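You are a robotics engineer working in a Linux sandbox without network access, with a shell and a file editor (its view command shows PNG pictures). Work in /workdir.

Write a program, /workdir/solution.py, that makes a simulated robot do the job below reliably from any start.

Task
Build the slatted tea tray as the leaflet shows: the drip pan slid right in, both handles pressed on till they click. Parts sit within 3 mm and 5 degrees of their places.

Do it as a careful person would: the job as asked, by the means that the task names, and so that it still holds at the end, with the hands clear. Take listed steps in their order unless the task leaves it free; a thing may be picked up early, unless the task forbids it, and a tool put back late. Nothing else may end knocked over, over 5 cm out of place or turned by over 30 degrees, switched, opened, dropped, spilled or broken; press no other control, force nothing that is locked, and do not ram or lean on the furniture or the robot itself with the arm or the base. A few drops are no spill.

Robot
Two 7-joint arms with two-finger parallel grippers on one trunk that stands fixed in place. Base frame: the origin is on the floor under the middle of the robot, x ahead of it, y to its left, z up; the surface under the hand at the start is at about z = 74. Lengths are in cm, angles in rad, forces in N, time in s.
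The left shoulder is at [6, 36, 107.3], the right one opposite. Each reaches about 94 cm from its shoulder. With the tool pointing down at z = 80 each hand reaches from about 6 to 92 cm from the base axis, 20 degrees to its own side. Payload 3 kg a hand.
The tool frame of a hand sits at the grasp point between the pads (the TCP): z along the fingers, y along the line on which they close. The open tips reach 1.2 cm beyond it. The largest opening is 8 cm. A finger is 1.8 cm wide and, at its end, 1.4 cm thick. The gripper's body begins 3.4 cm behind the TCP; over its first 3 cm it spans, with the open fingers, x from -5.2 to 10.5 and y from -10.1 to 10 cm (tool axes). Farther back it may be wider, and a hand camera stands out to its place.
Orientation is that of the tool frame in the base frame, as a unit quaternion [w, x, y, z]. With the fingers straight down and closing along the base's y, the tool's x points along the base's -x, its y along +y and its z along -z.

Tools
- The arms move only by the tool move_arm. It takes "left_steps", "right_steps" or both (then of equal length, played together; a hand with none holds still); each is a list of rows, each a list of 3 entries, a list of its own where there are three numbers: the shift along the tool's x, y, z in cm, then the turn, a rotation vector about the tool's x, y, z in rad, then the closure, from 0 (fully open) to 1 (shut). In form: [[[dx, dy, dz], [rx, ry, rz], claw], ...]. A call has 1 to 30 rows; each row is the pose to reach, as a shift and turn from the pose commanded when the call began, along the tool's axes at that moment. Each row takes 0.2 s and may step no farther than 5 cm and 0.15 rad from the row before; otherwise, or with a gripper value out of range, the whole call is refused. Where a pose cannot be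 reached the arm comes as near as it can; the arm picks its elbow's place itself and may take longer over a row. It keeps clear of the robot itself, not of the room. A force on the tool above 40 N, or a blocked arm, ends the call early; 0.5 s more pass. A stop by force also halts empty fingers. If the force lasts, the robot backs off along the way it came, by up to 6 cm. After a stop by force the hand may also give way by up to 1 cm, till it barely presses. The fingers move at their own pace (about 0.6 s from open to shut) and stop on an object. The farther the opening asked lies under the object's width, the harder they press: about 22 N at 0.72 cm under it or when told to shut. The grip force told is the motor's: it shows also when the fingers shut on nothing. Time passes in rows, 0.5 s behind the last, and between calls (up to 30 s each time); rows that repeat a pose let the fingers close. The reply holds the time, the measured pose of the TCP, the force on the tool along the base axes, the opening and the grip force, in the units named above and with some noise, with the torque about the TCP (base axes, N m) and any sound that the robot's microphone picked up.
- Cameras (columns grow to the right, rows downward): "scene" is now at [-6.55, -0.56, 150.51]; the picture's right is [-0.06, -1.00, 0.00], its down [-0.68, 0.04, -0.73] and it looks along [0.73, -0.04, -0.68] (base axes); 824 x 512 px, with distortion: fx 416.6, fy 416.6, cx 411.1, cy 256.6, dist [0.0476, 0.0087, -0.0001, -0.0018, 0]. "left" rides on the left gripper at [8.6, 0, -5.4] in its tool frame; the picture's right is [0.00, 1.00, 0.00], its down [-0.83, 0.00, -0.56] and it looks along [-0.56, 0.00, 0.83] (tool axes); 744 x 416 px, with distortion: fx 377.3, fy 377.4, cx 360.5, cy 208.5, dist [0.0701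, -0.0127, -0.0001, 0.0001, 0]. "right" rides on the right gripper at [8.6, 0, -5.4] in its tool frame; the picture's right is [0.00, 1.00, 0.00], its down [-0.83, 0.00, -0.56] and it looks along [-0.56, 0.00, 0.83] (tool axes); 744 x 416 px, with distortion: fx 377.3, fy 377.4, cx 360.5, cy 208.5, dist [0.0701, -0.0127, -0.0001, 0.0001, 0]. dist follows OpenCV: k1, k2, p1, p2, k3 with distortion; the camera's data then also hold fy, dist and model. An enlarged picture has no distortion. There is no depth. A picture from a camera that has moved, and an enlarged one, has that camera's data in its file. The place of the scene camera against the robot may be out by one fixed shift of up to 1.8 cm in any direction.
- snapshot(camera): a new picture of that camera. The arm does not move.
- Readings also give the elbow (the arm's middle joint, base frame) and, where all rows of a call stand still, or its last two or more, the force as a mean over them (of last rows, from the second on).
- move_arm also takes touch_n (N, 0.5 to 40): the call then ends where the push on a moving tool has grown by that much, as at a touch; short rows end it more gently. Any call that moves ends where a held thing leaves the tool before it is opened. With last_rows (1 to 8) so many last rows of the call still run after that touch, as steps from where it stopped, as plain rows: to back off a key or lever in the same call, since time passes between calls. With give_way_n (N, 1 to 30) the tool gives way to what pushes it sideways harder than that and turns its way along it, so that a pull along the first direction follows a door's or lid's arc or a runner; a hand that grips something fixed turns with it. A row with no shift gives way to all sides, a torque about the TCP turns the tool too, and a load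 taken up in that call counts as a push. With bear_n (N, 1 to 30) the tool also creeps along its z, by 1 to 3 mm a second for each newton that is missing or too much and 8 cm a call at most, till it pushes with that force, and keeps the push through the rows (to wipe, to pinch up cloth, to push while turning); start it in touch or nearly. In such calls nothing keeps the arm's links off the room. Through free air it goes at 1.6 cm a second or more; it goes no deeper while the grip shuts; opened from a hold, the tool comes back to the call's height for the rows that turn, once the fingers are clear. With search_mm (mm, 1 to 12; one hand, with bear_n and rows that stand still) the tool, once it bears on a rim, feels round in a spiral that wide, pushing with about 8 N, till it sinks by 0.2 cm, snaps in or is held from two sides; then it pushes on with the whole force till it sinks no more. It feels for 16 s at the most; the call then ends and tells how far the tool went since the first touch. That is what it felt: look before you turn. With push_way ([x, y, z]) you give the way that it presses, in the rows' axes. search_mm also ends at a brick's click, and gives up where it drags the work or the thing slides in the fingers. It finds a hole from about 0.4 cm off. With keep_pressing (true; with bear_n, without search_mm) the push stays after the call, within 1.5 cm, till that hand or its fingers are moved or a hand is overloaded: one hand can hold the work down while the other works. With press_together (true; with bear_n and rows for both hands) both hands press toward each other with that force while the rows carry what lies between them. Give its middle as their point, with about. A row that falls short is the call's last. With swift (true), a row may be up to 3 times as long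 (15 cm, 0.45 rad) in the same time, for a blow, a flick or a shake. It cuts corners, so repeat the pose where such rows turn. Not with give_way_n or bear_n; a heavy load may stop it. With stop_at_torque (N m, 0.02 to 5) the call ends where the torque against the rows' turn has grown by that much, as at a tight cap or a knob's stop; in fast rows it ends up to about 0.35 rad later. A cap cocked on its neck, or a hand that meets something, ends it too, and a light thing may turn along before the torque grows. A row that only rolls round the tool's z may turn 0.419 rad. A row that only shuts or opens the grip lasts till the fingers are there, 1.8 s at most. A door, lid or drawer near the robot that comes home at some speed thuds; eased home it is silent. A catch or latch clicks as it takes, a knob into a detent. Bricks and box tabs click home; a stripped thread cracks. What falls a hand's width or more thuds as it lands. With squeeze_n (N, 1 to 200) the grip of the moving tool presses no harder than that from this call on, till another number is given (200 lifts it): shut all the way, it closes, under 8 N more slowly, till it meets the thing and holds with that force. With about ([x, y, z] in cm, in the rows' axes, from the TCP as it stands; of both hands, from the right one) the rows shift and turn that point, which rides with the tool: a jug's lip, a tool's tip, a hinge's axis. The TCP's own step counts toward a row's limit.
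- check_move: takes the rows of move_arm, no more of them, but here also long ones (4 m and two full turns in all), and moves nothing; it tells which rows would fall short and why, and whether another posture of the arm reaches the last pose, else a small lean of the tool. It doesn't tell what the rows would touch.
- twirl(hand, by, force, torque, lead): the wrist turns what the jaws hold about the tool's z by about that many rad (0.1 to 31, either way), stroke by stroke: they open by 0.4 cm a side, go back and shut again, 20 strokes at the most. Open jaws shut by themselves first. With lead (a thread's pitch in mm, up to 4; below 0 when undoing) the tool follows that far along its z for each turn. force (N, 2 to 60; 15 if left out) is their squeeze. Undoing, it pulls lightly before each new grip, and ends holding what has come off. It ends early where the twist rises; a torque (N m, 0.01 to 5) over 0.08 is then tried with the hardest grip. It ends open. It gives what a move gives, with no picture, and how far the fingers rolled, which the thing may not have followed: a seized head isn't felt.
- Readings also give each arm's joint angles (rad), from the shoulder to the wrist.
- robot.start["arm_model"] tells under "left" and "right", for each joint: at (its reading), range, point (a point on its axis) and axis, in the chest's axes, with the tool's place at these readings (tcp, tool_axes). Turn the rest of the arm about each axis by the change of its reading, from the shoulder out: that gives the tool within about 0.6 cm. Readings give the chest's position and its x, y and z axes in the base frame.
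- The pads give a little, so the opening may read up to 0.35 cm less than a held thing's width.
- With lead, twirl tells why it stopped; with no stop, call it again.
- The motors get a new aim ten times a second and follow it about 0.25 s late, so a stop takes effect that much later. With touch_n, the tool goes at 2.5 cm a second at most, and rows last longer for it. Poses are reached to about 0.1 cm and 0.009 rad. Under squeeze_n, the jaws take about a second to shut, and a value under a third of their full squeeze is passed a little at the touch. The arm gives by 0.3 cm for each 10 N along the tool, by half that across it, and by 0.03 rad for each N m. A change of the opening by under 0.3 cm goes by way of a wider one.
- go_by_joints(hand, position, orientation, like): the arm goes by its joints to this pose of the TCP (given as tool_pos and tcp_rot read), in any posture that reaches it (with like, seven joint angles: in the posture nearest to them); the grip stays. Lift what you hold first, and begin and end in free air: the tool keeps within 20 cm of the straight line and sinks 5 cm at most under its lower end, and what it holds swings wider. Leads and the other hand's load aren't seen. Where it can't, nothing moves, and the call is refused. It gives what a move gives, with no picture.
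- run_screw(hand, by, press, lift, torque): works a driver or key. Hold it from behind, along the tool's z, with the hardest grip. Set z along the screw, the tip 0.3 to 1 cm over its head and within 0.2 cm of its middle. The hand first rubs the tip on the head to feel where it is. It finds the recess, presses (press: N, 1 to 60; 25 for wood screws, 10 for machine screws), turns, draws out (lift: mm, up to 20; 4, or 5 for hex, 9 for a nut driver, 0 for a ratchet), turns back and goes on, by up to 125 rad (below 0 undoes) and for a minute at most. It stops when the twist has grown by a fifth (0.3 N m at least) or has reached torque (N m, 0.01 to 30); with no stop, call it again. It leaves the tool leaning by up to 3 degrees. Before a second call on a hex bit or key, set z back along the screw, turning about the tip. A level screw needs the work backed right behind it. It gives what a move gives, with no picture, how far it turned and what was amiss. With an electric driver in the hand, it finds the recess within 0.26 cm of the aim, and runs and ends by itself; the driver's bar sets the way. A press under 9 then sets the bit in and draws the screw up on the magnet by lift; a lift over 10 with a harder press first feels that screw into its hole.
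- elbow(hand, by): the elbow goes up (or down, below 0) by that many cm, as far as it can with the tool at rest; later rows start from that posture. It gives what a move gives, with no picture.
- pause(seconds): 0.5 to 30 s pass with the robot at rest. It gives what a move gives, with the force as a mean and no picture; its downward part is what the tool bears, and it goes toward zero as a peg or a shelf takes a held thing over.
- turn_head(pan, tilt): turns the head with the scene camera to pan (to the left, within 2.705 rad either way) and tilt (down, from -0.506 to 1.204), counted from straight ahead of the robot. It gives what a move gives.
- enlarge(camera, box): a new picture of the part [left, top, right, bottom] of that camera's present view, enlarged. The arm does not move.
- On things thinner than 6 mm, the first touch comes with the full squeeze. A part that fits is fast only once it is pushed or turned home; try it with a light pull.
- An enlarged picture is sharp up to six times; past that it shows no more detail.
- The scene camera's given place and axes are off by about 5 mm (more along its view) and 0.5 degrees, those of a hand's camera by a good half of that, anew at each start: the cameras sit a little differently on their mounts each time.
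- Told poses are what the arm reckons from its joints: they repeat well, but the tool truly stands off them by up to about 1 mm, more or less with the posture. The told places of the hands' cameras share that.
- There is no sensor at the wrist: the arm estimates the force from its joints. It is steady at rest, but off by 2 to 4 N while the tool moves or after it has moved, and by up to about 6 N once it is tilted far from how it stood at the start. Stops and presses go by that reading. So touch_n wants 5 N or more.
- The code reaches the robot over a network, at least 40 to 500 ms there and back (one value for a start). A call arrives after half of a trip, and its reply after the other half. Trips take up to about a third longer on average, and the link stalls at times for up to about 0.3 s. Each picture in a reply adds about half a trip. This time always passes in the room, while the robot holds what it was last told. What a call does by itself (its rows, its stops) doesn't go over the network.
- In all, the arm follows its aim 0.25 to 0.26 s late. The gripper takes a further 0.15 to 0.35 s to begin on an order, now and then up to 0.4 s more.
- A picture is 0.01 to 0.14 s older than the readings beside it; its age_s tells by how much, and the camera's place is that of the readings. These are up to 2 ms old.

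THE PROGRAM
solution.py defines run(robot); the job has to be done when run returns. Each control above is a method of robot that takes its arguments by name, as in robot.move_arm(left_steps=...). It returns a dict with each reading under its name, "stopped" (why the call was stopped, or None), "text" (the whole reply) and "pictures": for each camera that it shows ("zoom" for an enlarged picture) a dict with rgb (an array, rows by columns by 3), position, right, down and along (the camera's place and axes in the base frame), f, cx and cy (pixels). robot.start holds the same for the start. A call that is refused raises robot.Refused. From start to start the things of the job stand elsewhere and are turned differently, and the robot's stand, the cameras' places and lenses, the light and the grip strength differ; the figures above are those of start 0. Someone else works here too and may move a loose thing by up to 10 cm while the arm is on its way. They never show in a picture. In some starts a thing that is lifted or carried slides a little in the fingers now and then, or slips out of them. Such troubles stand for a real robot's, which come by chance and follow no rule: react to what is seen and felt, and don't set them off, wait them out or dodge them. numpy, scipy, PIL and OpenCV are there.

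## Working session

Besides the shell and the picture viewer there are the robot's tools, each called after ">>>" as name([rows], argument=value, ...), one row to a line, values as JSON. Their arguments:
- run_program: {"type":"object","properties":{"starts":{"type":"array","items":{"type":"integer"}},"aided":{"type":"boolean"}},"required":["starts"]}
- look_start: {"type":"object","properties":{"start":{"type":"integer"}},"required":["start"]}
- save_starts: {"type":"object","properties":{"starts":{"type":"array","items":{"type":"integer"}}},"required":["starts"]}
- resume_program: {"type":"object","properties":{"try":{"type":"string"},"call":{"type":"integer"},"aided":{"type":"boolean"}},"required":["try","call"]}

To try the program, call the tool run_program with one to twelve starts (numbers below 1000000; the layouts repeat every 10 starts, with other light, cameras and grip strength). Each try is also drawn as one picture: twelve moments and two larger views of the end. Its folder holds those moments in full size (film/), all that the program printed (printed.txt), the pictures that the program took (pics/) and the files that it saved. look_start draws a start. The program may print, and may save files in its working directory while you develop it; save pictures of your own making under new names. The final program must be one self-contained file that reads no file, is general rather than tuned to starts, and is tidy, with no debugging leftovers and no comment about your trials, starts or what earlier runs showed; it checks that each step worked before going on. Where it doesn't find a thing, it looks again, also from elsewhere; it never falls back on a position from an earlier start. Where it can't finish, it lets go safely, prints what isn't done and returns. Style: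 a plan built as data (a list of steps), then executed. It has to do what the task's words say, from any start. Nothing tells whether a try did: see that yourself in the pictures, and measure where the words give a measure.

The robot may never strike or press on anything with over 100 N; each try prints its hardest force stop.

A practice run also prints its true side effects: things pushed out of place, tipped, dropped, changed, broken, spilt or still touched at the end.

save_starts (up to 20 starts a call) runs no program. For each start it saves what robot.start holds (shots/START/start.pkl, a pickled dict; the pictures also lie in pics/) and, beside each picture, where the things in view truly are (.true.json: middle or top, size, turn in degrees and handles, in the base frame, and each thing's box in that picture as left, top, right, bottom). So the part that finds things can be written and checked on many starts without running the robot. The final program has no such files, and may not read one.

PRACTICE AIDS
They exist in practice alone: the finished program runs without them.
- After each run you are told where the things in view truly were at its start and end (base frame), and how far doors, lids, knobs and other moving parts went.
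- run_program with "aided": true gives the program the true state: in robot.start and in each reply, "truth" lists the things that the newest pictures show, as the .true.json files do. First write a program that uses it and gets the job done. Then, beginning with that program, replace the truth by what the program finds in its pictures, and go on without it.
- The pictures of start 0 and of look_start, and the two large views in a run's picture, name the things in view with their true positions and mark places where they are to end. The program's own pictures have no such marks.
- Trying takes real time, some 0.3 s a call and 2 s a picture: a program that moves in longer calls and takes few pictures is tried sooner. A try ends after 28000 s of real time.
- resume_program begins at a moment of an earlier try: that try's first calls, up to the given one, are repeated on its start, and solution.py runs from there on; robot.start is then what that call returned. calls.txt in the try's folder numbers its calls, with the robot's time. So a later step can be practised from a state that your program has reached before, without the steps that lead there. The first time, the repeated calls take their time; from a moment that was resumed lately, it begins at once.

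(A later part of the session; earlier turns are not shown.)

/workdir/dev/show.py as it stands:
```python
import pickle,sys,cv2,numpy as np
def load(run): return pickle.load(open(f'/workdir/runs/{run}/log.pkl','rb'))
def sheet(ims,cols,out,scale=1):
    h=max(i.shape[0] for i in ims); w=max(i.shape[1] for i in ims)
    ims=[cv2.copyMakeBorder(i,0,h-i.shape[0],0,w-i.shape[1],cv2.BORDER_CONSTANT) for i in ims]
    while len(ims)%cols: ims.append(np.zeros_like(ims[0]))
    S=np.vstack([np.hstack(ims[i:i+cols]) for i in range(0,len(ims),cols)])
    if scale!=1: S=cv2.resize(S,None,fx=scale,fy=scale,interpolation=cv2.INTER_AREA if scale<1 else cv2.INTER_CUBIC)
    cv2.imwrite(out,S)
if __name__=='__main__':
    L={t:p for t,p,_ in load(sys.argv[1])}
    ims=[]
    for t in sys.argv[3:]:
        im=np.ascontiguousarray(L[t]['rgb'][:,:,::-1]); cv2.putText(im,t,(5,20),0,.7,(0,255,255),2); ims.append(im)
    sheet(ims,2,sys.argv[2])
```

>>> run_program(starts=[0,1,2,3,4,5,6,7,8,9], aided=true)

```text
start 0: the program ran to its end; ended at 20 s after 14 calls; force stops 0; side effects: none; picture: runs/004_start0/film.png
truly, at the start (base frame, cm): tea tray frame middle [81.6, -9.5, 77.1], turned -89.0 degrees; drip pan middle [80.8, -42.9, 75.3], turned 93.0 degrees; notched bearer middle [61.2, -31.4, 74.9], turned -93.0 degrees; notched bearer middle [77.8, -28.1, 74.9], turned 168.0 degrees; dark slat middle [82.3, 5.6, 74.8], turned -85.0 degrees; pale slat middle [67.1, 8.2, 74.8], turned 90.0 degrees; dark slat middle [82.8, 14.5, 74.8], turned 97.0 degrees; pale slat middle [69.9, 21.9, 74.8], turned 172.0 degrees; dark slat middle [82.7, 19.4, 74.8], turned 79.0 degrees; pale slat middle [61.2, 24.6, 74.8], turned 37.0 degrees; tray handle middle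 [58.1, -1.9, 75.5], turned 17.0 degrees; tray handle middle [66.4, -7.7, 75.5], turned -48.0 degrees; needle case middle [58.0, 45.5, 72.9], turned -85.0 degrees; wax tin middle [66.0, 46.5, 73.0], turned -90.0 degrees; reel middle [75.0, 47.0, 73.2], turned -90.0 degrees; kit box inner wall middle [66.0, 56.9, 72.1], turned to -0.0 degrees (shut 90.0, open 0.0)
truly, at the end (base frame, cm): tea tray frame middle [81.6, -9.5, 77.1], turned -89.0 degrees; drip pan middle [80.8, -42.9, 75.3], turned 93.0 degrees; notched bearer middle [61.2, -31.4, 74.9], turned -93.0 degrees; notched bearer middle [77.8, -28.1, 74.9], turned 168.0 degrees; dark slat middle [82.3, 5.6, 74.8], turned -85.0 degrees; pale slat middle [67.1, 8.2, 74.8], turned 90.0 degrees; dark slat middle [82.8, 14.5, 74.8], turned 97.0 degrees; pale slat middle [69.9, 21.9, 74.8], turned 172.0 degrees; dark slat middle [82.7, 19.4, 74.8], turned 79.0 degrees; pale slat middle [61.2, 24.6, 74.8], turned 37.0 degrees; tray handle middle [58.1, -1.9, 75.5], turned 17.0 degrees; tray handle middle [66.4, -7.7, 75.5], turned -48.0 degrees; wax tin middle [66.0, 46.5, 73.0], turned -90.0 degrees; needle case middle [58.0, 45.5, 72.9], turned -85.0 degrees; reel middle [75.0, 47.0, 73.2], turned -90.0 degrees
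truly, parts that move: kit box inner wall turns from 90 (shut) to 0 (open) degrees: -0 at the start, -0 to -0 on the way, -0 at the end
go left [ 50  38 122] err [-0.01  0.05  0.03] 0.2 None t 2.0 real 2.21 [] [0.017, -0.379, -0.052, 2.084, -0.017, 1.433, -0.028] [-2.0, -0.1, -0.5]
go right [ 50 -36 122] err [-0.03 -0.08  0.04] 0.16 None t 4.1 real 2.3 [] [0.021, -0.38, -0.019, 2.086, -0.005, 1.435, 0.003] [-0.5, 1.3, -1.3]
go right [ 66 -25 104] err [-0.07  0.06  0.05] 0.11 None t 10.1 real 2.45 [] [0.103, 0.213, 0.086, 1.873, -0.021, 1.059, 0.197] [0.2, 1.4, 0.7]
go right [ 70 -12  92] err [ 0.09 -0.01 -0.02] 0.43 None t 12.7 real 2.17 [] [0.258, 0.578, 0.12, 1.648, -0.089, 0.922, 0.414] [1.0, 1.7, 0.6]
go right [ 55 -30 100] err [-0.01 -0.07 -0.12] 0.51 None t 15.7 real 2.97 [] [0.063, -0.072, 0.056, 2.354, 0.016, 0.853, 0.106] [-0.6, 2.2, 0.0]
go left [ 68  16 100] err [-0.05 -0.13  0.09] 0.28 None t 19.1 real 3.23 [] [0.199, 0.38, 0.131, 1.738, -0.058, 1.031, 0.353] [-1.4, -1.2, 0.3]

start 1: the program ran to its end; ended at 16 s after 14 calls; force stops 0; side effects: none; picture: runs/004_start1/film.png
truly, at the start (base frame, cm): tea tray frame middle [80.4, -7.0, 77.1], turned -102.0 degrees; drip pan middle [81.4, -36.2, 75.3], turned -100.0 degrees; notched bearer middle [58.9, -23.8, 74.9], turned 88.0 degrees; notched bearer middle [64.2, -35.6, 74.9], turned 100.0 degrees; dark slat middle [84.1, 7.9, 74.8], turned -96.0 degrees; pale slat middle [64.8, 8.9, 74.8], turned -87.0 degrees; dark slat middle [83.3, 12.7, 74.8], turned -101.0 degrees; pale slat middle [69.0, 20.1, 74.8], turned -93.0 degrees; dark slat middle [92.9, 20.5, 74.8], turned -106.0 degrees; pale slat middle [77.0, 26.2, 74.8], turned 66.0 degrees; tray handle middle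 [61.3, 2.3, 75.5], turned -70.0 degrees; tray handle middle [63.0, -7.6, 75.5], turned -23.0 degrees; needle case middle [58.0, 45.5, 72.9], turned -85.0 degrees; wax tin middle [66.0, 46.5, 73.0], turned -90.0 degrees
truly, at the end (base frame, cm): tea tray frame middle [80.4, -7.0, 77.1], turned -102.0 degrees; drip pan middle [81.4, -36.2, 75.3], turned -100.0 degrees; notched bearer middle [58.9, -23.8, 74.9], turned 88.0 degrees; notched bearer middle [64.2, -35.6, 74.9], turned 100.0 degrees; dark slat middle [84.1, 7.9, 74.8], turned -96.0 degrees; pale slat middle [64.8, 8.9, 74.8], turned -87.0 degrees; dark slat middle [83.3, 12.7, 74.8], turned -101.0 degrees; pale slat middle [69.0, 20.1, 74.8], turned -93.0 degrees; dark slat middle [92.9, 20.5, 74.8], turned -106.0 degrees; pale slat middle [77.0, 26.2, 74.8], turned 66.0 degrees; tray handle middle [61.3, 2.3, 75.5], turned -70.0 degrees; tray handle middle [63.0, -7.6, 75.5], turned -23.0 degrees; wax tin middle [66.0, 46.5, 73.0], turned -90.0 degrees; needle case middle [58.0, 45.5, 72.9], turned -85.0 degrees; reel middle [75.0, 47.0, 73.2], turned -90.0 degrees
go left [ 50  38 122] err [ 0.03 -0.04  0.  ] 0.26 None t 1.8 real 1.71 [] [0.075, -0.379, -0.101, 2.082, -0.035, 1.435, -0.014] [-0.8, -1.4, -1.3]
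go right [ 50 -36 122] err [-0.01 -0.05 -0.02] 0.23 None t 3.5 real 1.82 [] [0.028, -0.38, -0.024, 2.087, -0.009, 1.431, 0.005] [1.3, -0.8, -0.1]
go right [ 66 -25 104] err [-0.11  0.06 -0.06] 0.16 None t 7.6 real 2.69 [] [0.108, 0.211, 0.079, 1.878, -0.019, 1.054, 0.195] [1.2, -2.1, 1.2]
go right [ 70 -12  92] err [-0.01 -0.12  0.19] 0.26 None t 10.2 real 2.53 [] [0.257, 0.569, 0.117, 1.655, -0.075, 0.92, 0.403] [-0.7, -1.0, 0.7]
go right [ 55 -30 100] err [ 0.07  0.05 -0.11] 0.16 None t 13.3 real 3.18 [] [0.073, -0.065, 0.051, 2.346, 0.002, 0.864, 0.122] [0.4, -1.0, 1.0]
go left [ 68  16 100] err [ 0.    0.01 -0.02] 0.26 None t 15.9 real 2.29 [] [0.243, 0.377, 0.079, 1.744, -0.037, 1.023, 0.339] [-2.8, 0.7, 0.1]

start 2: the program ran to its end; ended at 17 s after 14 calls; force stops 0; side effects: none; picture: runs/004_start2/film.png
truly, at the start (base frame, cm): tea tray frame middle [80.8, -9.0, 77.1], turned -111.0 degrees; drip pan middle [81.6, -37.2, 75.3], turned -171.0 degrees; notched bearer middle [60.8, -18.8, 74.9], turned -92.0 degrees; notched bearer middle [64.5, -37.5, 74.9], turned 93.0 degrees; dark slat middle [85.1, 10.1, 74.8], turned -86.0 degrees; pale slat middle [67.0, 8.1, 74.8], turned 78.0 degrees; dark slat middle [83.5, 14.2, 74.8], turned -90.0 degrees; pale slat middle [64.1, 16.2, 74.8], turned -99.0 degrees; dark slat middle [92.4, 23.1, 74.8], turned 158.0 degrees; pale slat middle [65.8, 29.7, 74.8], turned -165.0 degrees; tray handle middle [63.0, -0.3, 75.5], turned 90.0 degrees; tray handle middle [63.4, -4.5, 75.5], turned -78.0 degrees; needle case middle [58.0, 45.5, 72.9], turned -85.0 degrees; wax tin middle [66.0, 46.5, 73.0], turned -90.0 degrees
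truly, at the end (base frame, cm): tea tray frame middle [80.8, -9.0, 77.1], turned -111.0 degrees; drip pan middle [81.6, -37.2, 75.3], turned -171.0 degrees; notched bearer middle [60.8, -18.8, 74.9], turned -92.0 degrees; notched bearer middle [64.5, -37.5, 74.9], turned 93.0 degrees; dark slat middle [85.1, 10.1, 74.8], turned -86.0 degrees; pale slat middle [67.0, 8.1, 74.8], turned 78.0 degrees; dark slat middle [83.5, 14.2, 74.8], turned -90.0 degrees; pale slat middle [64.1, 16.2, 74.8], turned -99.0 degrees; dark slat middle [92.4, 23.1, 74.8], turned 158.0 degrees; pale slat middle [65.8, 29.7, 74.8], turned -165.0 degrees; tray handle middle [63.0, -0.3, 75.5], turned 90.0 degrees; tray handle middle [63.4, -4.5, 75.5], turned -78.0 degrees; wax tin middle [66.0, 46.5, 73.0], turned -90.0 degrees; needle case middle [58.0, 45.5, 72.9], turned -85.0 degrees; reel middle [75.0, 47.0, 73.2], turned -90.0 degrees
go left [ 50  38 122] err [-0.04  0.08  0.06] 0.23 None t 2.3 real 2.32 [] [0.12, -0.38, -0.14, 2.082, -0.049, 1.438, -0.002] [0.5, -1.3, -1.6]
go right [ 50 -36 122] err [ 0.02 -0.03  0.05] 0.16 None t 4.4 real 2.16 [] [0.134, -0.38, -0.112, 2.082, -0.04, 1.436, 0.035] [-0.5, -1.2, -0.5]
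go right [ 66 -25 104] err [-0.03 -0.01 -0.04] 0.16 None t 8.9 real 2.37 [] [0.204, 0.215, -0.024, 1.873, 0.005, 1.058, 0.178] [-0.9, -0.8, 0.4]
go right [ 70 -12  92] err [0.04 0.02 0.04] 0.11 None t 11.0 real 2.05 [] [0.333, 0.572, 0.031, 1.649, -0.021, 0.92, 0.374] [0.6, -1.9, 1.1]
go right [ 55 -30 100] err [-0.05 -0.03 -0.07] 0.43 None t 13.5 real 2.46 [] [0.169, -0.073, -0.049, 2.354, -0.002, 0.853, 0.122] [-0.2, 0.0, 0.0]
go left [ 68  16 100] err [-0.04  0.05  0.  ] 0.2 None t 16.4 real 2.83 [] [0.279, 0.377, 0.037, 1.742, -0.017, 1.025, 0.325] [0.1, 0.5, -1.1]

start 3: the program ran to its end; ended at 16 s after 14 calls; force stops 0; side effects: none; picture: runs/004_start3/film.png
truly, at the start (base frame, cm): tea tray frame middle [81.0, -14.0, 77.1], turned -81.0 degrees; drip pan middle [82.8, -40.6, 75.3], turned -93.0 degrees; notched bearer middle [60.6, -24.2, 74.9], turned 116.0 degrees; notched bearer middle [68.9, -24.0, 74.9], turned 91.0 degrees; dark slat middle [84.3, 1.1, 74.8], turned -95.0 degrees; pale slat middle [60.2, 1.6, 74.8], turned -47.0 degrees; dark slat middle [82.4, 9.2, 74.8], turned 67.0 degrees; pale slat middle [64.4, 9.9, 74.8], turned -96.0 degrees; dark slat middle [80.3, 20.5, 74.8], turned -153.0 degrees; pale slat middle [63.4, 17.7, 74.8], turned -127.0 degrees; tray handle middle [64.8, -6.4, 75.5], turned -93.0 degrees; tray handle middle [60.5, -12.4, 75.5], turned -83.0 degrees; needle case middle [58.0, 40.5, 72.9], turned -85.0 degrees; wax tin middle [66.0, 41.5, 73.0], turned -90.0 degrees
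truly, at the end (base frame, cm): tea tray frame middle [81.0, -14.0, 77.1], turned -81.0 degrees; drip pan middle [82.8, -40.6, 75.3], turned -93.0 degrees; notched bearer middle [60.6, -24.2, 74.9], turned 116.0 degrees; notched bearer middle [68.9, -24.0, 74.9], turned 91.0 degrees; dark slat middle [84.3, 1.1, 74.8], turned -95.0 degrees; pale slat middle [60.2, 1.6, 74.8], turned -47.0 degrees; dark slat middle [82.4, 9.2, 74.8], turned 67.0 degrees; pale slat middle [64.4, 9.9, 74.8], turned -96.0 degrees; dark slat middle [80.3, 20.5, 74.8], turned -153.0 degrees; pale slat middle [63.4, 17.7, 74.8], turned -127.0 degrees; tray handle middle [64.8, -6.4, 75.5], turned -93.0 degrees; tray handle middle [60.5, -12.4, 75.5], turned -83.0 degrees; wax tin middle [66.0, 41.5, 73.0], turned -90.0 degrees; needle case middle [58.0, 40.5, 72.9], turned -85.0 degrees; reel middle [75.0, 42.0, 73.2], turned -90.0 degrees
go left [ 50  38 122] err [-0.02  0.03 -0.01] 0.11 None t 2.4 real 2.33 [] [0.161, -0.382, -0.169, 2.082, -0.063, 1.436, 0.01] [-0.8, -1.3, -0.1]
go right [ 50 -36 122] err [-0.02  0.04  0.02] 0.16 None t 4.2 real 1.86 [] [0.033, -0.379, -0.028, 2.086, -0.009, 1.433, 0.007] [-2.3, 0.5, -0.5]
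go right [ 66 -25 104] err [ 0.04 -0.06  0.04] 0.16 None t 8.1 real 2.17 [] [0.113, 0.215, 0.073, 1.869, -0.019, 1.059, 0.194] [-1.3, -0.9, 0.2]
go right [ 70 -12  92] err [0.05 0.03 0.05] 0.26 None t 9.9 real 1.72 [] [0.264, 0.574, 0.112, 1.651, -0.073, 0.918, 0.403] [-0.4, -0.3, 1.8]
go right [ 55 -30 100] err [ 0.06  0.1  -0.06] 0.16 None t 12.9 real 2.65 [] [0.08, -0.068, 0.044, 2.347, 0.002, 0.862, 0.12] [-1.5, 0.1, 0.4]
go left [ 68  16 100] err [-0.04 -0.02 -0.03] 0.38 None t 15.5 real 2.28 [] [0.312, 0.379, 0.0, 1.737, 0.0, 1.031, 0.314] [-1.0, -0.2, -0.1]

start 4: the program ran to its end; ended at 18 s after 14 calls; force stops 0; side effects: none; picture: runs/004_start4/film.png
truly, at the start (base frame, cm): tea tray frame middle [80.1, -10.1, 77.1], turned 78.0 degrees; drip pan middle [83.4, -39.3, 75.3], turned -88.0 degrees; notched bearer middle [59.4, -34.8, 74.9], turned -77.0 degrees; notched bearer middle [66.4, -19.9, 74.9], turned -85.0 degrees; dark slat middle [82.7, 6.5, 74.8], turned -94.0 degrees; pale slat middle [64.5, 8.0, 74.8], turned -77.0 degrees; dark slat middle [81.7, 12.3, 74.8], turned -79.0 degrees; pale slat middle [67.9, 19.7, 74.8], turned -86.0 degrees; dark slat middle [90.2, 23.9, 74.8], turned 71.0 degrees; pale slat middle [71.4, 25.3, 74.8], turned -105.0 degrees; tray handle middle [62.2, 2.3, 75.5], turned -80.0 degrees; tray handle middle [58.1, -4.2, 75.5], turned 117.0 degrees; wax tin middle [66.0, 46.5, 73.0], turned -90.0 degrees; needle case middle [58.0, 45.5, 72.9], turned -85.0 degrees; reel middle [75.0, 47.0, 73.2], turned -90.0 degrees
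truly, at the end (base frame, cm): tea tray frame middle [80.1, -10.1, 77.1], turned 78.0 degrees; drip pan middle [83.4, -39.3, 75.3], turned -88.0 degrees; notched bearer middle [59.4, -34.8, 74.9], turned -77.0 degrees; notched bearer middle [66.4, -19.9, 74.9], turned -85.0 degrees; dark slat middle [82.7, 6.5, 74.8], turned -94.0 degrees; pale slat middle [64.5, 8.0, 74.8], turned -77.0 degrees; dark slat middle [81.7, 12.3, 74.8], turned -79.0 degrees; pale slat middle [67.9, 19.7, 74.8], turned -86.0 degrees; dark slat middle [90.2, 23.9, 74.8], turned 71.0 degrees; pale slat middle [71.4, 25.3, 74.8], turned -105.0 degrees; tray handle middle [62.2, 2.3, 75.5], turned -80.0 degrees; tray handle middle [58.1, -4.2, 75.5], turned 117.0 degrees; wax tin middle [66.0, 46.5, 73.0], turned -90.0 degrees; needle case middle [58.0, 45.5, 72.9], turned -85.0 degrees; reel middle [75.0, 47.0, 73.2], turned -90.0 degrees; tray leaflet middle [103.7, -6.1, 87.3], turned -88.0 degrees
go left [ 50  38 122] err [-0.01 -0.04 -0.03] 0.16 None t 2.1 real 1.9 [] [0.007, -0.379, -0.042, 2.086, -0.014, 1.431, -0.031] [-0.9, -0.3, -0.8]
go right [ 50 -36 122] err [-0.07  0.    0.  ] 0.16 None t 4.2 real 2.37 [] [0.019, -0.38, -0.017, 2.087, -0.003, 1.433, 0.005] [2.2, 0.6, -0.2]
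go right [ 66 -25 104] err [0.   0.08 0.1 ] 0.11 None t 8.8 real 2.48 [] [0.103, 0.215, 0.086, 1.868, -0.021, 1.063, 0.197] [0.6, -0.3, -0.7]
go right [ 70 -12  92] err [ 0.15 -0.14  0.04] 0.28 None t 11.7 real 2.7 [] [0.255, 0.574, 0.12, 1.651, -0.086, 0.918, 0.41] [-0.3, 0.1, 0.3]
go right [ 55 -30 100] err [-0.02 -0.09 -0.1 ] 0.32 None t 14.2 real 2.44 [] [0.065, -0.072, 0.054, 2.354, 0.009, 0.853, 0.113] [1.2, -0.5, -0.7]
go left [ 68  16 100] err [-0.04 -0.06  0.11] 0.34 None t 17.1 real 3.04 [] [0.188, 0.379, 0.141, 1.74, -0.065, 1.03, 0.356] [-1.3, 0.1, 1.3]

start 5: the program ran to its end; ended at 14 s after 14 calls; force stops 0; side effects: none; picture: runs/004_start5/film.png
truly, at the start (base frame, cm): tea tray frame middle [80.3, -16.2, 77.1], turned -177.0 degrees; drip pan middle [85.5, -44.2, 75.3], turned -162.0 degrees; notched bearer middle [59.9, -31.3, 74.9], turned -85.0 degrees; notched bearer middle [77.2, -30.2, 74.9], turned 3.0 degrees; dark slat middle [84.6, -1.4, 74.8], turned -62.0 degrees; pale slat middle [70.6, 4.9, 74.8], turned 3.0 degrees; dark slat middle [80.8, 13.6, 74.8], turned -115.0 degrees; pale slat middle [63.9, 10.3, 74.8], turned -159.0 degrees; dark slat middle [93.1, 22.1, 74.8], turned -111.0 degrees; pale slat middle [75.6, 25.9, 74.8], turned -99.0 degrees; tray handle middle [61.5, 1.1, 75.5], turned -88.0 degrees; tray handle middle [60.5, -11.9, 75.5], turned 30.0 degrees; needle case middle [58.0, 45.5, 72.9], turned -85.0 degrees; wax tin middle [66.0, 46.5, 73.0], turned -90.0 degrees
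truly, at the end (base frame, cm): tea tray frame middle [80.3, -16.2, 77.1], turned -177.0 degrees; drip pan middle [85.5, -44.2, 75.3], turned -162.0 degrees; notched bearer middle [59.9, -31.3, 74.9], turned -85.0 degrees; notched bearer middle [77.2, -30.2, 74.9], turned 3.0 degrees; dark slat middle [84.6, -1.4, 74.8], turned -62.0 degrees; pale slat middle [70.6, 4.9, 74.8], turned 3.0 degrees; dark slat middle [80.8, 13.6, 74.8], turned -115.0 degrees; pale slat middle [63.9, 10.3, 74.8], turned -159.0 degrees; dark slat middle [93.1, 22.1, 74.8], turned -111.0 degrees; pale slat middle [75.6, 25.9, 74.8], turned -99.0 degrees; tray handle middle [61.5, 1.1, 75.5], turned -88.0 degrees; tray handle middle [60.5, -11.9, 75.5], turned 30.0 degrees; wax tin middle [66.0, 46.5, 73.0], turned -90.0 degrees; needle case middle [58.0, 45.5, 72.9], turned -85.0 degrees; reel middle [75.0, 47.0, 73.2], turned -90.0 degrees; tray leaflet middle [103.9, -4.6, 87.3], turned -89.0 degrees
go left [ 50  38 122] err [-0.07 -0.03 -0.01] 0.26 None t 2.2 real 2.32 [] [0.11, -0.382, -0.127, 2.086, -0.045, 1.433, -0.003] [0.9, -0.1, 0.8]
go right [ 50 -36 122] err [-0.05  0.   -0.03] 0.26 None t 4.0 real 1.83 [] [0.03, -0.38, -0.024, 2.087, -0.007, 1.431, 0.007] [0.7, -0.4, -0.9]
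go right [ 66 -25 104] err [ 0.01  0.04 -0.02] 0.16 None t 7.3 real 2.15 [] [0.11, 0.216, 0.077, 1.869, -0.019, 1.059, 0.195] [0.0, -0.3, 0.1]
go right [ 70 -12  92] err [ 0.04 -0.03  0.12] 0.34 None t 8.9 real 1.77 [] [0.26, 0.572, 0.115, 1.651, -0.075, 0.918, 0.405] [0.8, -0.6, 0.3]
go right [ 55 -30 100] err [ 0.02 -0.07 -0.04] 0.16 None t 11.0 real 1.94 [] [0.075, -0.07, 0.045, 2.349, 0.005, 0.859, 0.115] [-0.3, -0.7, -0.4]
go left [ 68  16 100] err [-0.03 -0.01  0.05] 0.43 None t 13.5 real 2.71 [] [0.271, 0.379, 0.047, 1.737, -0.021, 1.033, 0.328] [-0.1, 0.6, 1.2]

start 6: the program ran to its end; ended at 17 s after 14 calls; force stops 0; side effects: none; picture: runs/004_start6/film.png
truly, at the start (base frame, cm): tea tray frame middle [79.8, -12.4, 77.1], turned -89.0 degrees; drip pan middle [82.0, -37.0, 75.3], turned -86.0 degrees; notched bearer middle [60.5, -28.3, 74.9], turned 96.0 degrees; notched bearer middle [66.2, -19.0, 74.9], turned -95.0 degrees; dark slat middle [80.9, 10.7, 74.8], turned -61.0 degrees; pale slat middle [63.9, 5.9, 74.8], turned -74.0 degrees; dark slat middle [87.1, 19.9, 74.8], turned 87.0 degrees; pale slat middle [65.3, 11.4, 74.8], turned -98.0 degrees; dark slat middle [81.1, 30.5, 74.8], turned -158.0 degrees; pale slat middle [69.7, 21.0, 74.8], turned 129.0 degrees; tray handle middle [63.4, -1.4, 75.5], turned 52.0 degrees; tray handle middle [58.5, -7.8, 75.5], turned 97.0 degrees; needle case middle [58.0, 45.5, 72.9], turned -85.0 degrees; wax tin middle [66.0, 46.5, 73.0], turned -90.0 degrees; reel middle [75.0, 47.0, 73.2], turned -90.0 degrees
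truly, at the end (base frame, cm): tea tray frame middle [79.8, -12.4, 77.1], turned -89.0 degrees; drip pan middle [82.0, -37.0, 75.3], turned -86.0 degrees; notched bearer middle [60.5, -28.3, 74.9], turned 96.0 degrees; notched bearer middle [66.2, -19.0, 74.9], turned -95.0 degrees; dark slat middle [80.9, 10.7, 74.8], turned -61.0 degrees; pale slat middle [63.9, 5.9, 74.8], turned -74.0 degrees; dark slat middle [87.1, 19.9, 74.8], turned 87.0 degrees; pale slat middle [65.3, 11.4, 74.8], turned -98.0 degrees; dark slat middle [81.1, 30.5, 74.8], turned -158.0 degrees; pale slat middle [69.7, 21.0, 74.8], turned 129.0 degrees; tray handle middle [63.4, -1.4, 75.5], turned 52.0 degrees; tray handle middle [58.5, -7.8, 75.5], turned 97.0 degrees; wax tin middle [66.0, 46.5, 73.0], turned -90.0 degrees; needle case middle [58.0, 45.5, 72.9], turned -85.0 degrees; reel middle [75.0, 47.0, 73.2], turned -90.0 degrees
go left [ 50  38 122] err [ 0.   -0.03 -0.06] 0.16 None t 2.1 real 2.32 [] [0.005, -0.379, -0.042, 2.086, -0.014, 1.431, -0.031] [1.0, 2.3, -0.1]
go right [ 50 -36 122] err [-0.09  0.    0.08] 0.16 None t 4.2 real 2.05 [] [0.086, -0.382, -0.072, 2.086, -0.026, 1.436, 0.023] [2.1, -0.7, -3.1]
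go right [ 66 -25 104] err [ 0.07 -0.03 -0.03] 0.16 None t 8.8 real 2.22 [] [0.161, 0.216, 0.021, 1.868, -0.007, 1.059, 0.185] [-0.9, -2.4, -1.0]
go right [ 70 -12  92] err [0.04 0.   0.07] 0.47 None t 11.0 real 2.02 [] [0.302, 0.572, 0.068, 1.648, -0.054, 0.922, 0.394] [1.1, -3.3, -1.5]
go right [ 55 -30 100] err [ 0.01 -0.1  -0.1 ] 0.62 None t 13.6 real 2.11 [] [0.12, -0.072, -0.003, 2.354, 0.014, 0.852, 0.108] [2.9, 0.8, -2.2]
go left [ 68  16 100] err [-0.12  0.01 -0.01] 0.16 None t 16.5 real 3.13 [] [0.187, 0.379, 0.143, 1.744, -0.061, 1.026, 0.353] [0.9, 1.5, 1.4]

start 7: the program ran to its end; ended at 17 s after 14 calls; force stops 0; side effects: none; picture: runs/004_start7/film.png
truly, at the start (base frame, cm): tea tray frame middle [81.7, -19.0, 77.1], turned -93.0 degrees; drip pan middle [82.8, -45.5, 75.3], turned -97.0 degrees; notched bearer middle [60.0, -40.2, 74.9], turned 108.0 degrees; notched bearer middle [66.9, -28.7, 74.9], turned -97.0 degrees; dark slat middle [85.5, -3.4, 74.8], turned -96.0 degrees; pale slat middle [63.0, -0.3, 74.8], turned -102.0 degrees; dark slat middle [85.8, 2.8, 74.8], turned -98.0 degrees; pale slat middle [68.6, 5.6, 74.8], turned -89.0 degrees; dark slat middle [80.3, 13.0, 74.8], turned -20.0 degrees; pale slat middle [70.9, 14.8, 74.8], turned 157.0 degrees; tray handle middle [61.2, -11.6, 75.5], turned -95.0 degrees; tray handle middle [68.7, -8.1, 75.5], turned -21.0 degrees; needle case middle [58.0, 35.5, 72.9], turned -85.0 degrees; wax tin middle [66.0, 36.5, 73.0], turned -90.0 degrees; reel middle [75.0, 37.0, 73.2], turned -90.0 degrees
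truly, at the end (base frame, cm): tea tray frame middle [81.7, -19.0, 77.1], turned -93.0 degrees; drip pan middle [82.8, -45.5, 75.3], turned -97.0 degrees; notched bearer middle [60.0, -40.2, 74.9], turned 108.0 degrees; notched bearer middle [66.9, -28.7, 74.9], turned -97.0 degrees; dark slat middle [85.5, -3.4, 74.8], turned -96.0 degrees; pale slat middle [63.0, -0.3, 74.8], turned -102.0 degrees; dark slat middle [85.8, 2.8, 74.8], turned -98.0 degrees; pale slat middle [68.6, 5.6, 74.8], turned -89.0 degrees; dark slat middle [80.3, 13.0, 74.8], turned -20.0 degrees; pale slat middle [70.9, 14.8, 74.8], turned 157.0 degrees; tray handle middle [61.2, -11.6, 75.5], turned -95.0 degrees; tray handle middle [68.7, -8.1, 75.5], turned -21.0 degrees; wax tin middle [66.0, 36.5, 73.0], turned -90.0 degrees; reel middle [75.0, 37.0, 73.2], turned -90.0 degrees; needle case middle [58.0, 35.5, 72.9], turned -85.0 degrees; kit box inner wall middle [66.0, 46.9, 72.1], turned to -0.0 degrees (shut 90.0, open 0.0)
truly, parts that move: kit box inner wall turns from 90 (shut) to 0 (open) degrees: -0 at the start, -0 to -0 on the way, -0 at the end
go left [ 50  38 122] err [ 0.    0.07 -0.01] 0.26 None t 2.3 real 2.45 [] [0.131, -0.382, -0.148, 2.084, -0.052, 1.435, 0.0] [-0.6, 2.3, 2.7]
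go right [ 50 -36 122] err [-0.03  0.01  0.07] 0.11 None t 4.0 real 1.81 [] [0.035, -0.379, -0.03, 2.084, -0.009, 1.436, 0.009] [-1.0, 1.2, -1.2]
go right [ 66 -25 104] err [0.02 0.07 0.1 ] 0.28 None t 8.6 real 2.22 [] [0.115, 0.216, 0.072, 1.868, -0.017, 1.065, 0.195] [-1.5, 0.3, 0.5]
go right [ 70 -12  92] err [0.06 0.01 0.04] 0.43 None t 10.8 real 1.82 [] [0.267, 0.572, 0.108, 1.651, -0.08, 0.918, 0.403] [-0.3, 0.9, 0.1]
go right [ 55 -30 100] err [-0.05 -0.02 -0.11] 0.74 None t 13.3 real 2.35 [] [0.079, -0.073, 0.042, 2.358, 0.014, 0.848, 0.112] [-0.3, 0.7, -2.0]
go left [ 68  16 100] err [0.07 0.08 0.04] 0.32 None t 17.0 real 3.21 [] [0.286, 0.375, 0.028, 1.745, -0.012, 1.019, 0.323] [-1.0, 3.3, -0.2]

start 8: the program ran to its end; ended at 15 s after 14 calls; force stops 0; side effects: none; picture: runs/004_start8/film.png
truly, at the start (base frame, cm): tea tray frame middle [80.2, -14.5, 77.1], turned -92.0 degrees; drip pan middle [80.2, -37.3, 75.3], turned 7.0 degrees; notched bearer middle [58.1, -26.9, 74.9], turned -85.0 degrees; notched bearer middle [62.9, -29.2, 74.9], turned -90.0 degrees; dark slat middle [82.4, -0.3, 74.8], turned -87.0 degrees; pale slat middle [66.2, 7.0, 74.8], turned 85.0 degrees; dark slat middle [86.8, 8.0, 74.8], turned -112.0 degrees; pale slat middle [61.3, 17.2, 74.8], turned -134.0 degrees; dark slat middle [77.3, 18.2, 74.8], turned 43.0 degrees; pale slat middle [69.8, 19.8, 74.8], turned 2.0 degrees; tray handle middle [64.2, -3.0, 75.5], turned 124.0 degrees; tray handle middle [66.1, -15.1, 75.5], turned 60.0 degrees; needle case middle [58.0, 40.5, 72.9], turned -85.0 degrees; wax tin middle [66.0, 41.5, 73.0], turned -90.0 degrees
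truly, at the end (base frame, cm): tea tray frame middle [80.2, -14.5, 77.1], turned -92.0 degrees; drip pan middle [80.2, -37.3, 75.3], turned 7.0 degrees; notched bearer middle [58.1, -26.9, 74.9], turned -85.0 degrees; notched bearer middle [62.9, -29.2, 74.9], turned -90.0 degrees; dark slat middle [82.4, -0.3, 74.8], turned -87.0 degrees; pale slat middle [66.2, 7.0, 74.8], turned 85.0 degrees; dark slat middle [86.8, 8.0, 74.8], turned -112.0 degrees; pale slat middle [61.3, 17.2, 74.8], turned -134.0 degrees; dark slat middle [77.3, 18.2, 74.8], turned 43.0 degrees; pale slat middle [69.8, 19.8, 74.8], turned 2.0 degrees; tray handle middle [64.2, -3.0, 75.5], turned 124.0 degrees; tray handle middle [66.1, -15.1, 75.5], turned 60.0 degrees; wax tin middle [66.0, 41.5, 73.0], turned -90.0 degrees; needle case middle [58.0, 40.5, 72.9], turned -85.0 degrees; reel middle [75.0, 42.0, 73.2], turned -90.0 degrees
go left [ 50  38 122] err [-0.04 -0.02 -0.02] 0.11 None t 2.4 real 2.25 [] [0.157, -0.384, -0.166, 2.084, -0.061, 1.435, 0.01] [1.6, -2.0, 0.2]
go right [ 50 -36 122] err [-0.02 -0.09  0.  ] 0.11 None t 4.0 real 1.7 [] [0.037, -0.377, -0.033, 2.084, -0.01, 1.436, 0.009] [-2.1, 0.3, -0.7]
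go right [ 66 -25 104] err [0.02 0.05 0.11] 0.2 None t 7.7 real 2.0 [] [0.119, 0.215, 0.068, 1.868, -0.019, 1.061, 0.197] [-0.8, 0.5, 0.7]
go right [ 70 -12  92] err [-0.01  0.08  0.05] 0.38 None t 9.7 real 1.81 [] [0.267, 0.572, 0.11, 1.653, -0.073, 0.918, 0.398] [-1.0, 0.4, -0.1]
go right [ 55 -30 100] err [-0.11 -0.03 -0.09] 0.34 None t 11.8 real 2.03 [] [0.082, -0.073, 0.038, 2.358, 0.009, 0.853, 0.117] [-1.2, -0.3, 0.5]
go left [ 68  16 100] err [-0.03 -0.04  0.05] 0.28 None t 14.4 real 2.43 [] [0.309, 0.377, 0.005, 1.738, -0.005, 1.026, 0.318] [1.1, -1.2, 1.7]

start 9: the program ran to its end; ended at 16 s after 14 calls; force stops 0; side effects: none; picture: runs/004_start9/film.png
truly, at the start (base frame, cm): tea tray frame middle [80.4, -10.9, 77.1], turned 99.0 degrees; drip pan middle [82.1, -37.9, 75.3], turned -10.0 degrees; notched bearer middle [58.9, -30.0, 74.9], turned 80.0 degrees; notched bearer middle [65.9, -24.5, 74.9], turned -100.0 degrees; dark slat middle [74.9, 4.6, 74.8], turned -81.0 degrees; pale slat middle [66.5, 9.0, 74.8], turned -91.0 degrees; dark slat middle [82.0, 10.9, 74.8], turned -89.0 degrees; pale slat middle [67.7, 15.9, 74.8], turned -96.0 degrees; dark slat middle [80.0, 22.7, 74.8], turned 163.0 degrees; pale slat middle [67.9, 21.4, 74.8], turned -94.0 degrees; tray handle middle [63.9, 2.2, 75.5], turned -144.0 degrees; tray handle middle [62.8, -6.2, 75.5], turned -57.0 degrees; needle case middle [58.0, 45.5, 72.9], turned -85.0 degrees; wax tin middle [66.0, 46.5, 73.0], turned -90.0 degrees; reel middle [75.0, 47.0, 73.2], turned -90.0 degrees
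truly, at the end (base frame, cm): tea tray frame middle [80.4, -10.9, 77.1], turned 99.0 degrees; drip pan middle [82.1, -37.9, 75.3], turned -10.0 degrees; notched bearer middle [58.9, -30.0, 74.9], turned 80.0 degrees; notched bearer middle [65.9, -24.5, 74.9], turned -100.0 degrees; dark slat middle [74.9, 4.6, 74.8], turned -81.0 degrees; pale slat middle [66.5, 9.0, 74.8], turned -91.0 degrees; dark slat middle [82.0, 10.9, 74.8], turned -89.0 degrees; pale slat middle [67.7, 15.9, 74.8], turned -96.0 degrees; dark slat middle [80.0, 22.7, 74.8], turned 163.0 degrees; pale slat middle [67.9, 21.4, 74.8], turned -94.0 degrees; tray handle middle [63.9, 2.2, 75.5], turned -144.0 degrees; tray handle middle [62.8, -6.2, 75.5], turned -57.0 degrees; wax tin middle [66.0, 46.5, 73.0], turned -90.0 degrees; needle case middle [58.0, 45.5, 72.9], turned -85.0 degrees; reel middle [75.0, 47.0, 73.2], turned -90.0 degrees
go left [ 50  38 122] err [0.   0.06 0.  ] 0.16 None t 1.9 real 2.0 [] [0.033, -0.379, -0.066, 2.084, -0.023, 1.433, -0.026] [0.8, -0.2, 1.2]
go right [ 50 -36 122] err [-0.02  0.    0.03] 0.26 None t 3.6 real 1.9 [] [0.059, -0.382, -0.051, 2.087, -0.017, 1.433, 0.016] [1.0, 0.8, -0.9]
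go right [ 66 -25 104] err [-0.03  0.05 -0.01] 0.26 None t 7.9 real 2.36 [] [0.138, 0.215, 0.047, 1.871, -0.012, 1.059, 0.192] [-1.3, 0.4, 0.9]
go right [ 70 -12  92] err [0.09 0.03 0.04] 0.43 None t 10.3 real 2.09 [] [0.284, 0.572, 0.087, 1.651, -0.065, 0.916, 0.4] [-0.2, -0.2, 0.7]
go right [ 55 -30 100] err [-0.01 -0.17 -0.11] 0.74 None t 12.8 real 2.2 [] [0.101, -0.07, 0.016, 2.353, 0.012, 0.855, 0.101] [-0.3, 1.3, -0.6]
go left [ 68  16 100] err [0.04 0.01 0.07] 0.26 None t 15.6 real 2.68 [] [0.209, 0.38, 0.115, 1.737, -0.049, 1.031, 0.342] [-0.2, 0.5, 1.8]
```

```bash
cd /workdir; ls runs
```

```text
002_start0
003_start0
004_start0
004_start1
004_start2
004_start3
004_start4
004_start5
004_start6
004_start7
004_start8
004_start9
```

```bash
cd /workdir; python3 - <<'E'
import sys; sys.path.insert(0,'dev')
from show import *
A=[];B=[]
for s in range(10):
    L={t:p for t,p,_ in load(f'004_start{s}')}
    A.append(L['leaf']['rgb'][:,:,::-1][:,60:760]);B.append(L['table']['rgb'][:,:,::-1][80:430])
sheet(A[:9],3,'pics/a.png',.8);sheet(B,2,'pics/b.png')
L={t:p for t,p,_ in load(f'004_start3')}
sheet([L[k]['rgb'][:,:,::-1] for k in('r0','r1','r2','l0')],2,'pics/c.png')
E
```

```text
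(no output)
```

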